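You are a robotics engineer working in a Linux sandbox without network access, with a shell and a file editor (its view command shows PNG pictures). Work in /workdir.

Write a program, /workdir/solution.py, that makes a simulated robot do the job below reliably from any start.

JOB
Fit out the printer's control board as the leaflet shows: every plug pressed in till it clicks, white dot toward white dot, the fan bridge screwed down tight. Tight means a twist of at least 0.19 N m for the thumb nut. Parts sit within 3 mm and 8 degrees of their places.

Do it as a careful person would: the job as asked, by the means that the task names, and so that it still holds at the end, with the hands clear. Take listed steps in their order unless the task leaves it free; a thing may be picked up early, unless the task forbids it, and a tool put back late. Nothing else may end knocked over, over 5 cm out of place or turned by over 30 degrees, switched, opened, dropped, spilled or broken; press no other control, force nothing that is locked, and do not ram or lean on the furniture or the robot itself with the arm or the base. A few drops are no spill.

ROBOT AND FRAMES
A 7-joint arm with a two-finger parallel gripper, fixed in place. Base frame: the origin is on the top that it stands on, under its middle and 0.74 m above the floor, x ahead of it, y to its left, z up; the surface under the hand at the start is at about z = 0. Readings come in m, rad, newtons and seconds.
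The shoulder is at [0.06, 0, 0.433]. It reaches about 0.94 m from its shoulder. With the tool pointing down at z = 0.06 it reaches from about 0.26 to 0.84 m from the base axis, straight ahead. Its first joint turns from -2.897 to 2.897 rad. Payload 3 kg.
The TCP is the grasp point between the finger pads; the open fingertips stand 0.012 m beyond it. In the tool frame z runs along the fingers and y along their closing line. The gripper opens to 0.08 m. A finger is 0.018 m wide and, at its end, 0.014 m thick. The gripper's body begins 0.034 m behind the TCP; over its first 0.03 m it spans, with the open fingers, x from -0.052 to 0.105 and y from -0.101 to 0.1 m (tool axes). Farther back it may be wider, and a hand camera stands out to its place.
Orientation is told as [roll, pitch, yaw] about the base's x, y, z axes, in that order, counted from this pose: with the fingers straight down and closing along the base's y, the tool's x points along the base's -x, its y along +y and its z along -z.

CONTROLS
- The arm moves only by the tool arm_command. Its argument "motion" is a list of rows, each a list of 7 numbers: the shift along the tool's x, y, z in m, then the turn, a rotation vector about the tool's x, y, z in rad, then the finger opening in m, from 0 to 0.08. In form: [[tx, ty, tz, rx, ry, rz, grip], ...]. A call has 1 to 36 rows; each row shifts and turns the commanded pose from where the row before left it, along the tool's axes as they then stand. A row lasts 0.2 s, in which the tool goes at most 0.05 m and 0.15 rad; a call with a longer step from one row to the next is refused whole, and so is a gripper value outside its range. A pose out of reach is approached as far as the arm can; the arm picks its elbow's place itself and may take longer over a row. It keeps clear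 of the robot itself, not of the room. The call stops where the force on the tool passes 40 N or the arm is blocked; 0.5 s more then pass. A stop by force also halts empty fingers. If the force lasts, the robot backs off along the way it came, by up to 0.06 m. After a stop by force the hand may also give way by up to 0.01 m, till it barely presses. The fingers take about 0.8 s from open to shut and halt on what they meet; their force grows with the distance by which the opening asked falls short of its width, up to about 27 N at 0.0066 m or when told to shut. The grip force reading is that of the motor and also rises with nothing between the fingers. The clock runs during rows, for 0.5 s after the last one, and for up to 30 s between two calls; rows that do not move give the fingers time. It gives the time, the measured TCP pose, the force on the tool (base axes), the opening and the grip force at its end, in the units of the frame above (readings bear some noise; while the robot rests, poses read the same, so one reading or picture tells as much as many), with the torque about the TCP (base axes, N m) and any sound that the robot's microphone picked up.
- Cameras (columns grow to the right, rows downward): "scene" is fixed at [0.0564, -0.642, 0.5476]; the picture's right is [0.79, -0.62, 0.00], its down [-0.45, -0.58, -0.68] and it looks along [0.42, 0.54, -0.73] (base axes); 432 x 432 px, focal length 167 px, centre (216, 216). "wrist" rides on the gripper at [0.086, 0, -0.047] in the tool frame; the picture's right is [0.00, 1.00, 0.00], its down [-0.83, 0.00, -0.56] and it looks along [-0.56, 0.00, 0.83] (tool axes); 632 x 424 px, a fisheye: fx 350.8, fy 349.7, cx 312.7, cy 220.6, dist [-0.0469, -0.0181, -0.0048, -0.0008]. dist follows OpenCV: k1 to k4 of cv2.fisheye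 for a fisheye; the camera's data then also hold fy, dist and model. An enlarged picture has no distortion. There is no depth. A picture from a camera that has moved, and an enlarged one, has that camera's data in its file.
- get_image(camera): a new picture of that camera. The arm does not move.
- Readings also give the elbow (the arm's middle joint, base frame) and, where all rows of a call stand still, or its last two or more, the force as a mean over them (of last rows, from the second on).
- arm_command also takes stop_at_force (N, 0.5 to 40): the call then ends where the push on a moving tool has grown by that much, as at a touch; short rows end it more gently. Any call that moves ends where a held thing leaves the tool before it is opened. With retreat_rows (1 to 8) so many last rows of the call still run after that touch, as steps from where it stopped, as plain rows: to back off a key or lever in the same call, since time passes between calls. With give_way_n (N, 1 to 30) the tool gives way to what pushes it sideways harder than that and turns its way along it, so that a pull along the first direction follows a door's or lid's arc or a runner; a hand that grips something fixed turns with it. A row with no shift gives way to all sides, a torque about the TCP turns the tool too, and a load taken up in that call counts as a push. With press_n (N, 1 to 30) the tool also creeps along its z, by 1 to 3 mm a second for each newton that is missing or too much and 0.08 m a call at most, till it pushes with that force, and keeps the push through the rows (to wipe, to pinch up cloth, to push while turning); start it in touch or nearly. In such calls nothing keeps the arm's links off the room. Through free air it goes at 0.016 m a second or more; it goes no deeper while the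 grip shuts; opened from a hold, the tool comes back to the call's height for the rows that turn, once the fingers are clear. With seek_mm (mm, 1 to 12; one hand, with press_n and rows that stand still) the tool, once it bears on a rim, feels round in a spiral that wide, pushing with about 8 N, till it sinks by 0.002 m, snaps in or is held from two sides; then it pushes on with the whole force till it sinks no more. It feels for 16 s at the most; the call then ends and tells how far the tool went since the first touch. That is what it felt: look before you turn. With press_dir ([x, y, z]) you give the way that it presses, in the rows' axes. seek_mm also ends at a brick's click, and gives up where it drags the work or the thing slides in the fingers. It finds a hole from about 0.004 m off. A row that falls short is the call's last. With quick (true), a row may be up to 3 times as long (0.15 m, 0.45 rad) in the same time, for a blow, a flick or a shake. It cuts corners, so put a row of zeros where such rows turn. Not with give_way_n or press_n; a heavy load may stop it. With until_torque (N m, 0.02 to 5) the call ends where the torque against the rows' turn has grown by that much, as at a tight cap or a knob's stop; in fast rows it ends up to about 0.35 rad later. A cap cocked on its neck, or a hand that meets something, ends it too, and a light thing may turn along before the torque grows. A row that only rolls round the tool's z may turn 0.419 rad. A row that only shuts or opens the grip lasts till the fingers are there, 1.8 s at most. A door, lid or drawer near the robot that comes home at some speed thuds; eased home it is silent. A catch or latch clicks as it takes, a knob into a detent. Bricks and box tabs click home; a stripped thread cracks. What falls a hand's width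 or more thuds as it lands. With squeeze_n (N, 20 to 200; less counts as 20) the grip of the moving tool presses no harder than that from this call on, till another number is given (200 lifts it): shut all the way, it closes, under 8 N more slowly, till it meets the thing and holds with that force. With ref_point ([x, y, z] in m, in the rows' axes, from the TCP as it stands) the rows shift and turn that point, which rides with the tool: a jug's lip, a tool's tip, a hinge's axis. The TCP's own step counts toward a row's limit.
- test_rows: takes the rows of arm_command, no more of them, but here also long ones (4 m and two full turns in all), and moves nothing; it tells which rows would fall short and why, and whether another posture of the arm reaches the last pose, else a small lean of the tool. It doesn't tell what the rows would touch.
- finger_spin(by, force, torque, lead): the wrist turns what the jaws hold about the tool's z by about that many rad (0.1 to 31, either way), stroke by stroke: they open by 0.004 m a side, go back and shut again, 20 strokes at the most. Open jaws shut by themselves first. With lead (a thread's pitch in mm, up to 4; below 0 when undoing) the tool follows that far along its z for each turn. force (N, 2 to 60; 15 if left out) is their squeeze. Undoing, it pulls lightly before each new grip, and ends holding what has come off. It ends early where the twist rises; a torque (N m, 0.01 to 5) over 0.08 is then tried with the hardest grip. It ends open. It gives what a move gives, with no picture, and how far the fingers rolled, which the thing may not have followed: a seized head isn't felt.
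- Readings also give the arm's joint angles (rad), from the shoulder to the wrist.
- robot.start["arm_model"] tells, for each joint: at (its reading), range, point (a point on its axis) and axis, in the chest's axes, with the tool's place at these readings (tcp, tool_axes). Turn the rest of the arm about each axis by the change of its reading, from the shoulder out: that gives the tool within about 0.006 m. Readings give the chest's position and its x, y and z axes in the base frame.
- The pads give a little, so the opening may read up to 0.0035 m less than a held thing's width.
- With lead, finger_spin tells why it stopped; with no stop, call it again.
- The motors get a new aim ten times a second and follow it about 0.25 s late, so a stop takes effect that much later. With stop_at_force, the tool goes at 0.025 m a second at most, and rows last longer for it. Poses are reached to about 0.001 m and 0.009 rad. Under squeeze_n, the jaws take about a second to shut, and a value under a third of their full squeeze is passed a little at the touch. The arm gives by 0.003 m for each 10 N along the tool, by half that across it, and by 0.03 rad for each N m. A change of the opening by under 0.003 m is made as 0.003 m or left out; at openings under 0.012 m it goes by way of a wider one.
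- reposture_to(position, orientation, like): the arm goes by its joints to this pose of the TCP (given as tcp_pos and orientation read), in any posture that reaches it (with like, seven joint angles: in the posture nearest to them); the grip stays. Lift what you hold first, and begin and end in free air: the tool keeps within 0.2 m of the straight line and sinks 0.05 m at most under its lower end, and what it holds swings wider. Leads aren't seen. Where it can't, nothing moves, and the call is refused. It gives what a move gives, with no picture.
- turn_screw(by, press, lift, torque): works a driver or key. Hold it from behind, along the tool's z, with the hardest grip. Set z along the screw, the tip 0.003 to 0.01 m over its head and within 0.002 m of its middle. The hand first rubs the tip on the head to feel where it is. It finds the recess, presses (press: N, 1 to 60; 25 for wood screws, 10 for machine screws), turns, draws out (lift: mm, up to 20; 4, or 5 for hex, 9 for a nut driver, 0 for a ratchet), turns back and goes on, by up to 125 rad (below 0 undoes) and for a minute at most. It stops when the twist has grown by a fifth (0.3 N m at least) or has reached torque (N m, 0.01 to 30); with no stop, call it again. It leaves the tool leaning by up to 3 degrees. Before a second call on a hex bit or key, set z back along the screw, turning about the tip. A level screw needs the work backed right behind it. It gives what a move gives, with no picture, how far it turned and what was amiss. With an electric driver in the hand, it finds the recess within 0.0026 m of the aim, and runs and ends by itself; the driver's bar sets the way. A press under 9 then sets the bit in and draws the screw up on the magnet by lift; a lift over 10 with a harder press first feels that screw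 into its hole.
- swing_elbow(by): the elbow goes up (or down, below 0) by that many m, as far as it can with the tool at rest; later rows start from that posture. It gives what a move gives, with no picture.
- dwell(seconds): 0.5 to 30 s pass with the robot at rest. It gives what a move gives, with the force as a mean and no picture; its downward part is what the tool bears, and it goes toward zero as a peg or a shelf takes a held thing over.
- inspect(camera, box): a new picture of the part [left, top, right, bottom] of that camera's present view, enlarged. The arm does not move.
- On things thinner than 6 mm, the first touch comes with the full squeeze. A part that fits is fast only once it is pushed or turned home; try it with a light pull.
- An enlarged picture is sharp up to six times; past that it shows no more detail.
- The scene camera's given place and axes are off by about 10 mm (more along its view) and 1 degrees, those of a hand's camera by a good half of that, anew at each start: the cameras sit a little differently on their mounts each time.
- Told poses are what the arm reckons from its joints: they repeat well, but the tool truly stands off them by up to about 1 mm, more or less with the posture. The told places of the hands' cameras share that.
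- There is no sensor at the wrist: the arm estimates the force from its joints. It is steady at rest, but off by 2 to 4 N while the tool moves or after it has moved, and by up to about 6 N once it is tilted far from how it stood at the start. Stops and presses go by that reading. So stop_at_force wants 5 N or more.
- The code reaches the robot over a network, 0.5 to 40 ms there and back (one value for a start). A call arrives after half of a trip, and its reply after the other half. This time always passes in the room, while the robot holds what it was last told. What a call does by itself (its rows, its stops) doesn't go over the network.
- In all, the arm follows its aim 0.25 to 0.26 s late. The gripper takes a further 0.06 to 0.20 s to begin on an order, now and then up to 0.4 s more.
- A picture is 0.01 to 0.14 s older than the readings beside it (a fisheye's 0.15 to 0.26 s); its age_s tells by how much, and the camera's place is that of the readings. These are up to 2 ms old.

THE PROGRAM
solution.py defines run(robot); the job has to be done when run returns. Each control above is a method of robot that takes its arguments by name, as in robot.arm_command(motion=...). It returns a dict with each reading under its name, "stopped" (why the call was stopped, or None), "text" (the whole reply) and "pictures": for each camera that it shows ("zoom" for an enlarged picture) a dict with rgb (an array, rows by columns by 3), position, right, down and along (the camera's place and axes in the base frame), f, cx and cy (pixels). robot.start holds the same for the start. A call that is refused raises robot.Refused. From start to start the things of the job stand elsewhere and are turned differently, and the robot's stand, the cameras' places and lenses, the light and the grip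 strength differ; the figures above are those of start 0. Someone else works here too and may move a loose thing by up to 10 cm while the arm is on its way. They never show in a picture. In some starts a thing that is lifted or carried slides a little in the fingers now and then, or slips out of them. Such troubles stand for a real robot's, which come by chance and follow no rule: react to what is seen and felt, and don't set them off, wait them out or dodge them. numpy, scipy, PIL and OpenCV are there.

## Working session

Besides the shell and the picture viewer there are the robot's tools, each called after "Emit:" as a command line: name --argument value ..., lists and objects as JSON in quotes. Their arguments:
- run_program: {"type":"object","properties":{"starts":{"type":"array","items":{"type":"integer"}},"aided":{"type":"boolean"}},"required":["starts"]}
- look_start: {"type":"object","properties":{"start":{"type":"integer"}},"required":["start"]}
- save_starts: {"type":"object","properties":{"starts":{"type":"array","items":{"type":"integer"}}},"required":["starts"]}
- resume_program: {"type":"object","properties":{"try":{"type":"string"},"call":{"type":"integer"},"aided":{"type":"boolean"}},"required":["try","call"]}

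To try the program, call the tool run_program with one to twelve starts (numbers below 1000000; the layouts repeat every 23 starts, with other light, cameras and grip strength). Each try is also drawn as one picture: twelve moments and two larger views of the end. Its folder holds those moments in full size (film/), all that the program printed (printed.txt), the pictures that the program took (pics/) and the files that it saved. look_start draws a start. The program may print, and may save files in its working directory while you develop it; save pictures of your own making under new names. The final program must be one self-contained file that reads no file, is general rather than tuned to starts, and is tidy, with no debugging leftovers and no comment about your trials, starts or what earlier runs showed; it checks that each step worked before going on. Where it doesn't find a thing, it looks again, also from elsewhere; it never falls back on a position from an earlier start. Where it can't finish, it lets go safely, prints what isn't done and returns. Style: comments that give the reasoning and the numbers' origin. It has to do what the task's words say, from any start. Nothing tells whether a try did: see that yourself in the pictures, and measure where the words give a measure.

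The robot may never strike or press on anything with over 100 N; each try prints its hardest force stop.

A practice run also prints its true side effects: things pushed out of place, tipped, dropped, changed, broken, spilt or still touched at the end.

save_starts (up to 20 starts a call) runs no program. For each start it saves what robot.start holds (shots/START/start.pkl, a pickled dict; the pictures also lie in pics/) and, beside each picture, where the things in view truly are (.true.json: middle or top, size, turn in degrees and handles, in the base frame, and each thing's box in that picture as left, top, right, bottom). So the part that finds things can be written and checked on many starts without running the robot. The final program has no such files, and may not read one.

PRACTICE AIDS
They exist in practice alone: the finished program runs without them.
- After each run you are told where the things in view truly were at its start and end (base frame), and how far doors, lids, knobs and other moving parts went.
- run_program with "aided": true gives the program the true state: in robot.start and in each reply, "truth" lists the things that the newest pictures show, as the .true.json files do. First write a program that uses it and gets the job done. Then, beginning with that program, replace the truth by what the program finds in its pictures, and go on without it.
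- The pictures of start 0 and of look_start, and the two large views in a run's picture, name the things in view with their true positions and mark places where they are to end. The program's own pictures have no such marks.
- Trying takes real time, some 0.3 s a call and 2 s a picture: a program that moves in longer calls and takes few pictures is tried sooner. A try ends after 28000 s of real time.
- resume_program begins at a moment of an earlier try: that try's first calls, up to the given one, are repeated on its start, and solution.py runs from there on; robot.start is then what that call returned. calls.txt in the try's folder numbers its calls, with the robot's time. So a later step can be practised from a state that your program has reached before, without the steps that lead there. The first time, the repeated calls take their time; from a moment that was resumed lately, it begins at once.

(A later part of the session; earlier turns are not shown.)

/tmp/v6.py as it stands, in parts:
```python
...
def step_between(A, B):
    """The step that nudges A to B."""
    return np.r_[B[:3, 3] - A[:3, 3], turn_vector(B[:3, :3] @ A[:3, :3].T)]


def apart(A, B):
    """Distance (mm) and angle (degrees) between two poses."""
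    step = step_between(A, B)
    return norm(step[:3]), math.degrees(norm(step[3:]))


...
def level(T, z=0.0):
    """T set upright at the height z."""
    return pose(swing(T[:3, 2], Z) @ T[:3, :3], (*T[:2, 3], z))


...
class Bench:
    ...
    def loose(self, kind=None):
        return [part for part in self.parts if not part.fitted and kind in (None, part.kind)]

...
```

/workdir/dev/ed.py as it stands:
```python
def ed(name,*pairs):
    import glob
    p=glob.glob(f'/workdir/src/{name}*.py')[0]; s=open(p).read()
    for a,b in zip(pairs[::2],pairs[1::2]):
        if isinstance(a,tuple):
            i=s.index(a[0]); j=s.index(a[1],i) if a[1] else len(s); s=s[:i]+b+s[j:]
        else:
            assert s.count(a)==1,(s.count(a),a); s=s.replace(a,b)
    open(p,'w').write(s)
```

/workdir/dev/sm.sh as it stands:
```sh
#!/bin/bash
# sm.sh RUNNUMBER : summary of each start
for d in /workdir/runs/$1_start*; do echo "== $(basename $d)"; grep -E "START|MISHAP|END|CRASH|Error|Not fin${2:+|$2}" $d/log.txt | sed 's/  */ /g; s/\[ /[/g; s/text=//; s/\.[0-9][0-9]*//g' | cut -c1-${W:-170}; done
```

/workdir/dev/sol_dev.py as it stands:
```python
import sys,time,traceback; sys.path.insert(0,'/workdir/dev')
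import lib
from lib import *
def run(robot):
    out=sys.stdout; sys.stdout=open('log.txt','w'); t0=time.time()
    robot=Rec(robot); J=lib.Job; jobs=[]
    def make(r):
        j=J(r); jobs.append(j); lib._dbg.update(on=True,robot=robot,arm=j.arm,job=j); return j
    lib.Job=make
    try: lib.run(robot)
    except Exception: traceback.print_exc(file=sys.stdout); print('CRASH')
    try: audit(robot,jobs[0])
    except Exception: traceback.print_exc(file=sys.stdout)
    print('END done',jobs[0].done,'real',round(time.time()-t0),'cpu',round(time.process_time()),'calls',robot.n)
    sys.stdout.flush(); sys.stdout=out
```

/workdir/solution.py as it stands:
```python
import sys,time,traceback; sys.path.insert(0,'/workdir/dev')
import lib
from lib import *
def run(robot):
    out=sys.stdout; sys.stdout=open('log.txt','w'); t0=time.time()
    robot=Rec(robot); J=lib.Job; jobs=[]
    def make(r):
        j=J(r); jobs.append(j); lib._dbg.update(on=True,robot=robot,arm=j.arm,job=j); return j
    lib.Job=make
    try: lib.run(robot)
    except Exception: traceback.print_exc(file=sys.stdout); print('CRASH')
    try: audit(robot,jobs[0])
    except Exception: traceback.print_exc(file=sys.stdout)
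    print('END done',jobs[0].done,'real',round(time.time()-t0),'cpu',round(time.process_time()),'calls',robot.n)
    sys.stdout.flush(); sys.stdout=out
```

Emit:
run_program --starts '[116,139,162,148,150,153]' --aided true

```text
start 116: the program ran to its end; ended at 1364 s after 847 calls; force stops 0; side effects: none; picture: runs/062_start116/film.png
truly, at the start (base frame, m): fan bridge middle [0.419, 0.085, 0.007], turned -90.0 degrees; white spacer middle [0.277, 0.374, 0.017], turned 114.0 degrees; white spacer middle [0.575, 0.07, 0.017], turned -114.0 degrees; blue motor driver middle [0.347, 0.141, 0.008], turned 29.0 degrees; blue motor driver middle [0.599, 0.171, 0.008], turned 90.0 degrees; blue motor driver middle [0.371, 0.244, 0.012], turned -118.0 degrees; blue motor driver middle [0.264, 0.083, 0.008], turned 19.0 degrees; gold motor driver middle [0.299, 0.434, 0.008], turned 26.0 degrees; green terminal plug middle [0.665, 0.106, 0.008], turned -43.0 degrees; green terminal plug middle [0.856, 0.16, 0.008], turned -34.0 degrees; green terminal plug middle [0.552, 0.133, 0.008], turned -113.0 degrees; red fuse middle [0.494, 0.104, 0.003], turned 40.0 degrees; yellow fuse middle [0.745, 0.271, 0.009], turned 29.0 degrees; orange relay middle [0.34, 0.505, 0.009], turned -98.0 degrees; wireless module middle [0.831, 0.3, 0.026], turned 2.0 degrees; teal firmware stick middle [0.808, 0.23, 0.027], turned 2.0 degrees
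truly, at the end (base frame, m): fan bridge middle [0.5, 0.335, 0.052], turned 0.0 degrees; blue motor driver middle [0.5, 0.335, 0.023], turned 0.0 degrees; blue motor driver middle [0.436, 0.335, 0.023], turned 0.0 degrees; green terminal plug middle [0.434, 0.26, 0.023], turned 0.0 degrees; green terminal plug middle [0.46, 0.26, 0.023], turned 1.0 degrees; green terminal plug middle [0.408, 0.26, 0.022], turned 0.0 degrees; red fuse middle [0.488, 0.26, 0.021], turned 0.0 degrees; yellow fuse middle [0.51, 0.26, 0.021], turned 0.0 degrees; orange relay middle [0.538, 0.26, 0.023], turned 0.0 degrees; wireless module middle [0.57, 0.26, 0.031], turned 0.0 degrees; teal firmware stick middle [0.594, 0.26, 0.032], turned 1.0 degrees; thumb nut middle [0.404, 0.335, 0.056], turned 144.0 degrees; thumb nut middle [0.596, 0.335, 0.056], turned -140.0 degrees; leaflet middle [0.624, 0.509, 0.133], turned -19.0 degrees; driver holder middle [0.24, 0.27, 0.006], turned 0.0 degrees; plug holder middle [0.762, 0.263, 0.006], turned 2.0 degrees

start 139: the program ran to its end; ended at 1399 s after 884 calls; force stops 0; side effects: none; picture: runs/062_start139/film.png
truly, at the start (base frame, m): fan bridge middle [0.419, 0.085, 0.007], turned -90.0 degrees; white spacer middle [0.277, 0.373, 0.017], turned 114.0 degrees; white spacer middle [0.575, 0.07, 0.017], turned -114.0 degrees; blue motor driver middle [0.347, 0.141, 0.008], turned 29.0 degrees; blue motor driver middle [0.599, 0.171, 0.008], turned 90.0 degrees; blue motor driver middle [0.371, 0.244, 0.012], turned -118.0 degrees; blue motor driver middle [0.264, 0.083, 0.008], turned 19.0 degrees; gold motor driver middle [0.299, 0.434, 0.008], turned 26.0 degrees; green terminal plug middle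 [0.665, 0.106, 0.008], turned -43.0 degrees; green terminal plug middle [0.856, 0.16, 0.008], turned -34.0 degrees; green terminal plug middle [0.552, 0.133, 0.008], turned -113.0 degrees; red fuse middle [0.494, 0.104, 0.003], turned 40.0 degrees; yellow fuse middle [0.745, 0.27, 0.009], turned 29.0 degrees; orange relay middle [0.34, 0.505, 0.009], turned -98.0 degrees; wireless module middle [0.831, 0.3, 0.026], turned 2.0 degrees; teal firmware stick middle [0.808, 0.229, 0.027], turned 2.0 degrees
truly, at the end (base frame, m): fan bridge middle [0.5, 0.335, 0.052], turned 0.0 degrees; blue motor driver middle [0.5, 0.335, 0.023], turned 0.0 degrees; blue motor driver middle [0.436, 0.335, 0.023], turned 0.0 degrees; green terminal plug middle [0.434, 0.26, 0.023], turned 0.0 degrees; green terminal plug middle [0.46, 0.26, 0.022], turned 0.0 degrees; green terminal plug middle [0.408, 0.26, 0.022], turned 1.0 degrees; red fuse middle [0.488, 0.26, 0.021], turned 1.0 degrees; yellow fuse middle [0.51, 0.26, 0.021], turned 0.0 degrees; orange relay middle [0.538, 0.26, 0.023], turned 0.0 degrees; wireless module middle [0.569, 0.26, 0.031], turned 0.0 degrees; teal firmware stick middle [0.595, 0.26, 0.033], turned 1.0 degrees; thumb nut middle [0.404, 0.335, 0.056], turned 135.0 degrees; thumb nut middle [0.596, 0.335, 0.056], turned 178.0 degrees; leaflet middle [0.624, 0.509, 0.133], turned -19.0 degrees; driver holder middle [0.24, 0.27, 0.006], turned 0.0 degrees; plug holder middle [0.762, 0.263, 0.006], turned 2.0 degrees

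start 162: the program ran to its end; ended at 1779 s after 1140 calls; force stops 0; side effects: none; picture: runs/062_start162/film.png
truly, at the start (base frame, m): fan bridge middle [0.419, 0.085, 0.007], turned -90.0 degrees; white spacer middle [0.277, 0.374, 0.017], turned 114.0 degrees; white spacer middle [0.575, 0.07, 0.017], turned -114.0 degrees; blue motor driver middle [0.347, 0.141, 0.008], turned 29.0 degrees; blue motor driver middle [0.599, 0.171, 0.008], turned 90.0 degrees; blue motor driver middle [0.371, 0.244, 0.012], turned -118.0 degrees; blue motor driver middle [0.264, 0.083, 0.008], turned 19.0 degrees; gold motor driver middle [0.299, 0.434, 0.008], turned 26.0 degrees; green terminal plug middle [0.665, 0.106, 0.008], turned -43.0 degrees; green terminal plug middle [0.856, 0.16, 0.008], turned -34.0 degrees; green terminal plug middle [0.552, 0.133, 0.008], turned -113.0 degrees; red fuse middle [0.494, 0.104, 0.003], turned 40.0 degrees; yellow fuse middle [0.745, 0.271, 0.009], turned 29.0 degrees; orange relay middle [0.34, 0.505, 0.009], turned -98.0 degrees; wireless module middle [0.831, 0.3, 0.026], turned 2.0 degrees; teal firmware stick middle [0.808, 0.23, 0.027], turned 2.0 degrees
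truly, at the end (base frame, m): fan bridge middle [0.499, 0.335, 0.053], turned 0.0 degrees; blue motor driver middle [0.436, 0.335, 0.023], turned 1.0 degrees; blue motor driver middle [0.5, 0.335, 0.023], turned 0.0 degrees; green terminal plug middle [0.434, 0.26, 0.022], turned 0.0 degrees; green terminal plug middle [0.46, 0.26, 0.022], turned 0.0 degrees; green terminal plug middle [0.408, 0.26, 0.023], turned 0.0 degrees; red fuse middle [0.488, 0.26, 0.021], turned 1.0 degrees; yellow fuse middle [0.51, 0.26, 0.021], turned 0.0 degrees; orange relay middle [0.538, 0.26, 0.023], turned 0.0 degrees; wireless module middle [0.568, 0.259, 0.031], turned 0.0 degrees; teal firmware stick middle [0.594, 0.26, 0.032], turned 0.0 degrees; thumb nut middle [0.404, 0.335, 0.057], turned 150.0 degrees; thumb nut middle [0.596, 0.335, 0.057], turned -114.0 degrees; leaflet middle [0.624, 0.509, 0.133], turned -19.0 degrees; driver holder middle [0.24, 0.27, 0.006], turned 0.0 degrees; plug holder middle [0.762, 0.263, 0.006], turned 2.0 degrees

start 148: the program ran to its end; ended at 1573 s after 1007 calls; force stops 0; side effects: none; picture: runs/062_start148/film.png
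truly, at the start (base frame, m): fan bridge middle [0.067, -0.435, 0.007], turned -90.0 degrees; white spacer middle [0.29, -0.7, 0.017], turned 156.0 degrees; blue motor driver middle [0.391, -0.295, 0.008], turned -98.0 degrees; blue motor driver middle [0.158, -0.303, 0.008], turned 148.0 degrees; blue motor driver middle [0.297, -0.478, 0.011], turned -51.0 degrees; blue motor driver middle [0.174, -0.025, 0.008], turned 46.0 degrees; green terminal plug middle [0.285, -0.613, 0.008], turned -165.0 degrees; red fuse middle [0.204, -0.65, 0.009], turned -95.0 degrees; yellow fuse middle [0.12, -0.484, 0.007], turned 178.0 degrees; wireless module middle [0.157, -0.78, 0.026], turned -101.0 degrees; teal firmware stick middle [0.093, -0.742, 0.027], turned -101.0 degrees; thumb nut middle [0.297, -0.371, 0.007], turned -12.0 degrees; thumb nut middle [-0.02, -0.518, 0.007], turned 36.0 degrees; leaflet middle [0.473, -0.567, 0.133], turned -80.0 degrees; driver holder middle [0.17, -0.19, 0.006], turned -90.0 degrees
truly, at the end (base frame, m): fan bridge middle [0.235, -0.45, 0.052], turned -90.0 degrees; blue motor driver middle [0.235, -0.45, 0.023], turned -91.0 degrees; blue motor driver middle [0.235, -0.386, 0.023], turned -90.0 degrees; green terminal plug middle [0.16, -0.384, 0.023], turned -90.0 degrees; green terminal plug middle [0.16, -0.358, 0.022], turned -91.0 degrees; green terminal plug middle [0.16, -0.41, 0.022], turned -89.0 degrees; red fuse middle [0.16, -0.438, 0.021], turned -90.0 degrees; yellow fuse middle [0.16, -0.46, 0.021], turned -90.0 degrees; orange relay middle [0.16, -0.488, 0.023], turned -90.0 degrees; wireless module middle [0.16, -0.518, 0.031], turned -90.0 degrees; teal firmware stick middle [0.16, -0.544, 0.033], turned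 -90.0 degrees; thumb nut middle [0.235, -0.354, 0.056], turned -92.0 degrees; thumb nut middle [0.235, -0.546, 0.056], turned 74.0 degrees; leaflet middle [0.473, -0.567, 0.133], turned -80.0 degrees; driver holder middle [0.17, -0.19, 0.006], turned -90.0 degrees; plug holder middle [0.136, -0.705, 0.006], turned -101.0 degrees

start 150: the program ran to its end; ended at 1462 s after 872 calls; force stops 0; side effects: none; picture: runs/062_start150/film.png
truly, at the start (base frame, m): fan bridge middle [0.598, 0.378, 0.007], turned 75.0 degrees; white spacer middle [0.725, 0.091, 0.017], turned 126.0 degrees; white spacer middle [0.502, 0.295, 0.017], turned 122.0 degrees; blue motor driver middle [0.828, 0.04, 0.008], turned 103.0 degrees; blue motor driver middle [0.739, 0.206, 0.015], turned -148.0 degrees; blue motor driver middle [0.691, 0.373, 0.008], turned 92.0 degrees; blue motor driver middle [0.778, 0.062, 0.008], turned -36.0 degrees; gold motor driver middle [0.683, 0.255, 0.008], turned -127.0 degrees; green terminal plug middle [0.359, 0.379, 0.008], turned 148.0 degrees; green terminal plug middle [0.339, 0.087, 0.014], turned 108.0 degrees; green terminal plug middle [0.431, 0.074, 0.012], turned 38.0 degrees; red fuse middle [0.255, 0.346, 0.003], turned -72.0 degrees; yellow fuse middle [0.398, 0.442, 0.003], turned 96.0 degrees; orange relay middle [0.715, 0.305, 0.009], turned 31.0 degrees; wireless module middle [0.221, 0.101, 0.026], turned 176.0 degrees; teal firmware stick middle [0.25, 0.169, 0.027], turned 176.0 degrees
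truly, at the end (base frame, m): fan bridge middle [0.55, 0.116, 0.052], turned 0.0 degrees; blue motor driver middle [0.55, 0.115, 0.023], turned -180.0 degrees; blue motor driver middle [0.518, 0.115, 0.023], turned -180.0 degrees; gold motor driver middle [0.486, 0.115, 0.023], turned -180.0 degrees; green terminal plug middle [0.59, 0.19, 0.022], turned 179.0 degrees; green terminal plug middle [0.616, 0.19, 0.023], turned 180.0 degrees; green terminal plug middle [0.642, 0.19, 0.022], turned -180.0 degrees; red fuse middle [0.562, 0.19, 0.021], turned 179.0 degrees; yellow fuse middle [0.54, 0.19, 0.021], turned 180.0 degrees; orange relay middle [0.512, 0.19, 0.023], turned -180.0 degrees; wireless module middle [0.482, 0.19, 0.031], turned 180.0 degrees; teal firmware stick middle [0.457, 0.19, 0.032], turned 0.0 degrees; thumb nut middle [0.646, 0.115, 0.056], turned 102.0 degrees; thumb nut middle [0.454, 0.115, 0.056], turned -82.0 degrees; leaflet middle [0.515, -0.124, 0.133], turned 171.0 degrees; plug holder middle [0.293, 0.132, 0.006], turned 176.0 degrees

start 153: the program ran to its end; ended at 1428 s after 872 calls; force stops 0; side effects: none; picture: runs/062_start153/film.png
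truly, at the start (base frame, m): fan bridge middle [0.472, 0.233, 0.007], turned -135.0 degrees; white spacer middle [0.662, 0.436, 0.017], turned 154.0 degrees; white spacer middle [0.197, 0.206, 0.017], turned -29.0 degrees; blue motor driver middle [0.754, 0.188, 0.008], turned 143.0 degrees; blue motor driver middle [0.606, 0.344, 0.013], turned 146.0 degrees; blue motor driver middle [0.407, 0.253, 0.008], turned 160.0 degrees; blue motor driver middle [0.857, 0.166, 0.008], turned -37.0 degrees; gold motor driver middle [0.725, 0.257, 0.011], turned -36.0 degrees; green terminal plug middle [0.348, -0.227, 0.008], turned -25.0 degrees; green terminal plug middle [0.424, -0.118, 0.008], turned 162.0 degrees; green terminal plug middle [0.475, -0.033, 0.008], turned 64.0 degrees; red fuse middle [0.429, 0.112, 0.007], turned 40.0 degrees; yellow fuse middle [0.428, 0.308, 0.003], turned -130.0 degrees; orange relay middle [0.57, 0.39, 0.009], turned -113.0 degrees; wireless module middle [0.331, -0.075, 0.026], turned -129.0 degrees; teal firmware stick middle [0.292, -0.012, 0.027], turned -129.0 degrees
truly, at the end (base frame, m): fan bridge middle [0.591, 0.117, 0.052], turned -135.0 degrees; blue motor driver middle [0.636, 0.162, 0.023], turned -135.0 degrees; blue motor driver middle [0.59, 0.117, 0.023], turned -135.0 degrees; green terminal plug middle [0.566, 0.198, 0.022], turned -136.0 degrees; green terminal plug middle [0.584, 0.216, 0.023], turned -135.0 degrees; green terminal plug middle [0.602, 0.235, 0.022], turned -136.0 degrees; red fuse middle [0.546, 0.178, 0.021], turned -135.0 degrees; yellow fuse middle [0.53, 0.163, 0.021], turned -134.0 degrees; orange relay middle [0.511, 0.143, 0.023], turned -135.0 degrees; wireless module middle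 [0.489, 0.121, 0.031], turned -136.0 degrees; teal firmware stick middle [0.471, 0.104, 0.033], turned -135.0 degrees; thumb nut middle [0.658, 0.185, 0.056], turned 151.0 degrees; thumb nut middle [0.523, 0.049, 0.056], turned -89.0 degrees; leaflet middle [0.671, -0.109, 0.133], turned -147.0 degrees; driver holder middle [0.711, 0.352, 0.006], turned -133.0 degrees; plug holder middle [0.348, 0.001, 0.006], turned -129.0 degrees
```

```bash
cd /workdir && python dev/build.py final && cp solution.py dev/final_v6.py && rm -rf dev/src_v6 && cp -r src dev/src_v6; bash dev/sm.sh 062 | cut -c1-200; grep -h "\] pushed" runs/062*/log.txt | awk '{print}' | grep -v "heard=snap" | cut -c1-200; grep -h AUDIT runs/062*/log.txt | cut -c1-600
```

```text
2547 lines
== 062_start116
[36 c48] START count=[4 1 3 1 1 1 1 1 2 1 2] t=46
END done 18 real 1122 cpu 88 calls 847
== 062_start139
[42 c55] START count=[4 1 3 1 1 1 1 1 2 1 2] t=50
END done 18 real 1177 cpu 97 calls 884
== 062_start148
[39 c51] START count=[4 1 3 1 1 1 1 1 2 1 2] t=45
[44 c60] MISHAP the held thing left the tool; the commanded pose is now the measured one at=[151. -450 103] t=65
[100 c163] MISHAP stopped in row 11: the held thing left the tool; the commanded pose is now the measured one at=[233 -418 50] t=213
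[314 c529] MISHAP the held thing left the tool; the commanded pose is now the measured one at=[81 -627 79. ] t=765
[429 c717] MISHAP the wireless module stands askew in its socket at=[159 -518. 80] t=1026
[516 c850] MISHAP stopped in row 5: the held thing left the tool; the commanded pose is now the measured one at=[289 -700 78. ] t=1199
END done 18 real 1313 cpu 109 calls 1007
== 062_start150
[34 c45] START count=[4 1 3 1 1 1 1 1 2 1 2] t=46
END done 18 real 1215 cpu 87 calls 872
== 062_start153
[37 c48] START count=[4 1 3 1 1 1 1 1 2 1 2] t=45
[309 c505] MISHAP the fingers missed the red fuse at=[428 111 20] t=729
END done 18 real 1159 cpu 90 calls 872
== 062_start162
[36 c48] START count=[4 1 3 1 1 1 1 1 2 1 2] t=48
[41 c57] MISHAP the held thing left the tool; the commanded pose is now the measured one at=[284 330 91] t=64
[146 c235] MISHAP the fingers missed the blue driver at=[368 386 29] t=322
[158 c263] MISHAP the blue driver isn't where it was at=[234 439 94] t=363
[347 c572] MISHAP the held thing left the tool; the commanded pose is now the measured one at=[509 60. 89. ] t=819
[379 c622] MISHAP the fingers missed the yellow fuse at=[744 268 19] t=886
[386 c635] MISHAP the fingers missed the yellow fuse at=[744 273 19] t=906
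[393 c648] MISHAP the fingers missed the yellow fuse at=[749 270 19] t=926
[400 c661] MISHAP the fingers missed the yellow fuse at=[748 276 20. ] t=945
[496 c843] MISHAP the wireless module didn't find its socket at=[564 259 55] t=1225
END done 18 real 1478 cpu 136 calls 1140
[357 c548] pushed  off=[ 2.99  0.58 -2.59] force=[-6.  -0.1 27.4] heard= stopped=None
[425 c708] pushed  off=[ 1.55 -3.69  4.11] force=[-1.1  4.8 25.3] heard= stopped=None
[565 c938] pushed  off=[3.2  1.14 2.25] force=[-8.1 -5.4 28.7] heard= stopped=None
AUDIT blue  [0, 35, 13] -0 | blue  [-32, 35, 13] -0 | blue  [-64, 35, 13] -0 | blue  [32, 35, 13] -0 | fan b [0, 35, 42] -0 | green [-66, -40, 13] -0 | green [-40, -40, 13] 1 | green [-92, -40, 12] -0 | orang [38, -40, 13] -0 | red f [-12, -40, 11] -0 | teal  [94, -40, 22] 1 | thumb [-96, 35, 46] 144 | white [-96, 35, 18] 89 | white [96, 35, 18] -88 | wirel [70, -40, 21] -0 | yello [10, -40, 11] -0
AUDIT blue  [0, 35, 13] -0 | blue  [-32, 35, 13] -0 | blue  [-64, 35, 13] -0 | blue  [32, 35, 13] -0 | fan b [0, 35, 42] -0 | gold  [64, 35, 13] -0 | green [-66, -40, 13] -0 | green [-40, -40, 12] -0 | green [-92, -39, 12] 1 | orang [38, -40, 13] -0 | red f [-12, -40, 11] 1 | teal  [95, -40, 23] 1 | white [-96, 36, 18] 113 | white [96, 35, 18] -56 | wirel [69, -40, 21] -0 | yello [10, -40, 11] -0
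AUDIT blue  [0, 35, 13] -1 | blue  [-32, 35, 13] 0 | blue  [-64, 35, 13] 0 | blue  [32, 35, 13] 0 | fan b [0, 35, 42] 0 | gold  [64, 36, 13] 0 | green [-66, -40, 13] 0 | green [-92, -40, 12] -1 | green [-40, -40, 12] 1 | orang [38, -39, 13] 0 | red f [-12, -40, 11] 0 | teal  [94, -39, 23] 0 | thumb [-96, 35, 46] -2 | thumb [96, 36, 46] 164 | white [-96, 35, 18] 78 | white [96, 36, 18] -124 | wirel [68, -39, 21] 0 | yello [10, -40, 11] 0
AUDIT blue  [-1, 34, 13] -0 | blue  [-65, 35, 13] -0 | blue  [31, 34, 13] -0 | blue  [-33, 35, 13] -0 | fan b [-1, 33, 42] 180 | gold  [63, 34, 13] -0 | green [-41, -40, 12] -1 | green [-67, -40, 13] -0 | green [-93, -40, 12] -0 | orang [37, -41, 13] -0 | red f [-13, -41, 11] -1 | teal  [92, -41, 22] 180 | white [-97, 34, 18] -55 | white [95, 33, 18] -79 | wirel [67, -41, 21] -0 | yello [9, -41, 11] -0
AUDIT blue  [-64, 35, 13] -0 | blue  [-32, 35, 13] -0 | blue  [0, 34, 13] -0 | blue  [32, 35, 13] -0 | fan b [-1, 35, 42] -0 | gold  [64, 35, 13] -0 | green [-40, -40, 12] -1 | green [-66, -40, 13] -0 | green [-92, -41, 12] -1 | leafl [103, 251, 123] -12 | orang [37, -40, 13] -0 | red f [-12, -40, 11] -0 | teal  [93, -41, 23] -0 | thumb [-96, 34, 46] -74 | thumb [95, 35, 46] 46 | white [-96, 34, 18] -114 | white [96, 34, 18] -20 | wirel [68, -40, 21] -1 | yello [10, -41, 11] 1
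AUDIT blue  [-64, 37, 13] 1 | blue  [-32, 37, 13] -0 | blue  [32, 37, 13] -0 | blue  [0, 37, 13] -0 | fan b [-1, 37, 43] -0 | gold  [64, 36, 13] -0 | green [-67, -38, 12] -0 | green [-41, -38, 12] -0 | green [-93, -37, 13] -0 | leafl [125, 210, 123] -19 | orang [37, -38, 13] -0 | red f [-13, -38, 11] 1 | teal  [93, -39, 22] -0 | thumb [-96, 38, 47] 150 | thumb [96, 36, 47] -114 | white [-96, 39, 18] 108 | white [96, 36, 18] -111 | wirel [67, -40, 21] -0 | yello [9, -38, 11] -0
```

```bash
cd /workdir && sed -n 1,40p solution.py; grep -n "def push" -A 45 solution.py; grep -n "def advance" -A 24 solution.py; tail -14 solution.py; awk 'length>120' solution.py | head; grep -n -i -E "start [0-9]|trial|earlier run|debug|open\(|pickle|truth" solution.py
```

```text
"""Fit out the printer's control board in the leaflet's order.

The wrist camera finds the board and the loose parts by fitting edge models of them to its
pictures; views of the board from several sides also tell how that camera sits on its mount.
Each part is taken (and stood up first, if it lies on its side), measured in the fingers, lined up
with its place in a picture that shows both, and put in. A plug counts as fitted once it has been
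heard to click, a spacer or the bridge once it is all the way down the posts, and a nut once it
sits on the bridge and resists the twist asked for. After any mishap the robot looks at what is
there now and plans again.
"""

import contextlib
import copy
import functools
import itertools
import math

import cv2
import numpy as np
from scipy.optimize import least_squares
from scipy.spatial import ConvexHull

# ----------------------------------------------------------------------------------------------
# Geometry. Lengths are in mm and poses are 4x4 matrices; metres appear only in robot calls.
# ----------------------------------------------------------------------------------------------

X, Y, Z = np.eye(3)
norm = np.linalg.norm


def unit(v):
    return v / (norm(v, axis=-1, keepdims=True) + 1e-12)


def turn(vector):
    """Rotation matrix of a rotation vector."""
    return cv2.Rodrigues(np.array(vector, float))[0]


def turn_vector(R):
2298:    def push(self, force, home):
2299-        """Push a plug down till it clicks, with about that force at most; `home` is the tool's pose by then.
2300-
2301-        A plug that sticks goes home with a jerk, and a hand that kept up its push would follow it
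2302-        with a blow; so would one that slid off. Hence the force is built up by short steps, only
2303-        while the hand doesn't drift, and is taken off again before the fingers open.
2304-        """
2305-        arm, touch = self.arm, self.arm.pose
2306-        while not arm.clicked and arm.force[2] < force and arm.aim[2, 3] > home[2, 3] - 3 - GIVE * force:
2307-            if arm.shift(-2 * Z, 0.7) or norm(step_between(touch, arm.pose)[:2]) > 3:
2308-                break
2309-        if arm.force[2] > TOUCH + 3:
2310-            arm.shift(GIVE * (arm.force[2] - TOUCH) * Z)
2311-
2312-    def plug_in(self, move, home, depth, left):
2313-        """Press a plug home till it clicks."""
2314-        arm, thin = self.arm, not self.part.kind.lean
2315-        if thin:
2316-            self.find_socket(home, depth, left)
2317-        if move.grasp[2, 2] < -0.95:
2318-            if left > 2.5 and not thin and not arm.clicked:     # it may bear on its socket's rim
2319-                arm.press(12, seek_mm=3)
2320-            if arm.pose[2, 3] - home[2, 3] < depth:
2321-                self.push(PUSH, home)
2322-        else:
2323-            # A leaning hand is close to the board, so its push is limited by distance. The shift
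2324-            # to the side lets the plug come upright as it goes in.
2325-            arm.shift((home[2, 3] - 5 - arm.aim[2, 3]) * Z - 12 * move.goal[:3, 2] * [1, 1, 0], 1, stop_at_force=22)
2326-        entered = arm.pose[2, 3] - home[2, 3] < depth - 1.5
2327-        if not arm.clicked and not entered:
2328-            raise Mishap(f"the {self.part.kind.name} didn't go into its socket")
2329-        self.let_go(arm.width + 8)
2330-        self.press_home()
2331-
2332-    def press_home(self):
2333-        """See to it that a plug in its socket stands straight and has clicked."""
2334-        self.straighten()
2335-        for force in (26, 31, 36):
2336-            if not self.arm.clicked:
2337-                self.press_top(force)
2338-                self.straighten()
2339-        if not self.arm.clicked:
2340-            raise Mishap(f"the {self.part.kind.name} didn't click")
2341-
2342-    def hover_square(self, T, height, turns=(0, 90, 180, 270)):
2343-        """Bring the hand upright over a part's pose T; gives the tool's pose with the fingertips at that height."""
2478:    def advance(self, kind, place, depth):
2479-        """Make one move toward a step; gives whether the step is done."""
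2480-        self.bench.search(kind)
2481-        if not self.bench.loose(kind):
2482-            raise Lost(f"the {kind.name} is nowhere to be seen")
2483-        for planner in self.planners(kind, self.bench.board @ pose(p=place)):
2484-            move = planner.part in self.bench.parts and self.approach(planner)      # a close-up may have refuted it
2485-            if move:
2486-                with self.trying(move):
2487-                    self.take(move)
2488-                if move.rake:
2489-                    self.rake(planner.far, *move.rake)
2490-                if move.purpose is FIT:
2491-                    self.fit_part(planner, move, depth)
2492-                else:
2493-                    self.set_down(move)
2494-                return move.purpose is FIT
2495-        for self.part in self.bench.loose(kind)[:1]:
2496-            with contextlib.suppress(NoWay):
2497-                self.bench.look_closely(self.part)
2498-            self.bench.refit(self.part)
2499-        raise Lost(f"there is no way to take the {kind.name}")
2500-
2501-    def do_step(self, kind, place, depth):
2502-        """Fit one part. Should it fall into its place, it is finished there; if that fails, it is taken out again."""
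            self.let_go(arm.width + 16)
        arm.travel(shifted(arm.aim, 80 * Z), arm.joints)


def run(robot):
    job = Job(robot)
    try:
        job.work()
    except Exception as trouble:        # whatever it is, the hand still has to let go safely
        print(f"Not finished: {trouble}. Not fitted: " + ", ".join(kind.name for kind, _, _ in STEPS[job.done:]))
    if job.loose_nuts:
        print(f"Not finished: {job.loose_nuts} of the thumb nuts didn't get tight.")
    with contextlib.suppress(Mishap):
        job.withdraw()
625:    def open(self):
786:    def score(trials):
787:        R, total = frame[:3, :3] @ spin_z(np.radians(trials[:, 2])), 0
789:            points = points @ R.transpose(0, 2, 1) + apply(frame, trials * [1, 1, 0])[:, None]
795:    trials, spread = random.uniform(low, high, (12000, 3)), (np.array(high) - low) / 25
797:        best = trials[np.argsort(-score(trials))[:60]]
798:        trials = np.vstack([best, np.repeat(best, 15, axis=0) + random.normal(size=(900, 3)) * spread])
934:    """Only small things tell a part's sides apart, so the poses that look alike get a trial of their own."""
```

```bash
cd /workdir; cmp solution.py dev/final_v6.py; for f in runs/06[12]*/log.txt runs/059*/log.txt runs/054*/log.txt; do echo $f $(awk '/START/{s=1} s&&/\] board /' $f | sed 's/.*step=//; s/  */ /g' | tr '\n' ' '); done | cut -c1-330
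```

```text
runs/061_start116/log.txt [-0.1 -0.01 0.36] [ 0.57 2.7 -2.13] [-0.75 -1.21 0.43] [-0.05 -2.36 0.49]
runs/061_start139/log.txt [-0.65 1.43 -2.17] [-1.21 1.19 0.24]
runs/061_start157/log.txt
runs/061_start162/log.txt [0. 0.89 5.03]
runs/062_start116/log.txt
runs/062_start139/log.txt
runs/062_start148/log.txt [-1.24 0.99 -0.03] [0.47 0.71 0.02] [ 0.73 -0.23 0.2 ]
runs/062_start150/log.txt
runs/062_start153/log.txt
runs/062_start162/log.txt [-0.22 2.14 -3.28]
runs/059_start116/log.txt [ 0.27 -1.08 -1.45]
runs/059_start139/log.txt
runs/059_start157/log.txt [-1.66 -1.22 5.63]
runs/059_start162/log.txt [ 0.21 -0.19 -0.2 ]
runs/054_start126/log.txt [-0.59 -0.1 0.19] [2.71 0.42 0.1 ]
runs/054_start131/log.txt [0.1 0.61 2.26] [ 0.2 -0.11 -0.08] [ 0.03 0.08 -0.1 ] [0.08 0.1 0.19] [-0.79 -0.19 -2.49] [-0.48 -0.35 -0.05] [ 1.04 -0.4 0.29] [ 0.35 -0.26 0.09] [-2.02 0.25 -0.41] [ 1.88 -1.42 -0.22] [-3.47 2.07 -0.23] [ 1.49 -0.34 -0.25] [-2.71 0.82 -0.21] [ 0.23 -0.27 0.06]
runs/054_start137/log.txt [ 0.55 -0.64 0.15] [ 0.54 -0.93 0.31] [ 0.46 0.63 -0.17] [0.03 0.08 0.44]
runs/054_start145/log.txt [-0.34 1.37 3.32] [-0.04 -0.27 -0.44] [-1.74 -0.71 0.23]
```

```bash
cd /workdir/dev && cat > /tmp/e3.py <<'EOF'
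import sys; sys.path.insert(0,'/workdir/dev')
from ed import ed
ed('p8',
'''        if T is not None and (norm(step_between(self.board, T)[:2]) > 1.5 or apart(level(T), self.board)[1] > 0.7):
''','''        # A smaller change is within this one picture's error, and is taken up when a part is lined up.
        if T is not None and (norm(step_between(self.board, T)[:2]) > 3 or apart(level(T), self.board)[1] > 1.2):
''')
ed('pa',
'''        for self.part in self.bench.loose(kind)[:1]:
''','''        if self.bench.loose(kind):      # it may lie otherwise than it seemed
            self.part = self.bench.loose(kind)[0]
''')
EOF
python /tmp/e3.py && cd /workdir && python dev/build.py final && python dev/lint.py solution.py && cp solution.py dev/final_v6.py && rm -rf dev/src_v6 && cp -r src dev/src_v6
```

```text
2549 lines
unused {'run'}
score undefined {'frame', 'tests', 'views'}
by_edges undefined {'kind', 'view', 'point', 'floor'}
look_at unused {'camera'}
```

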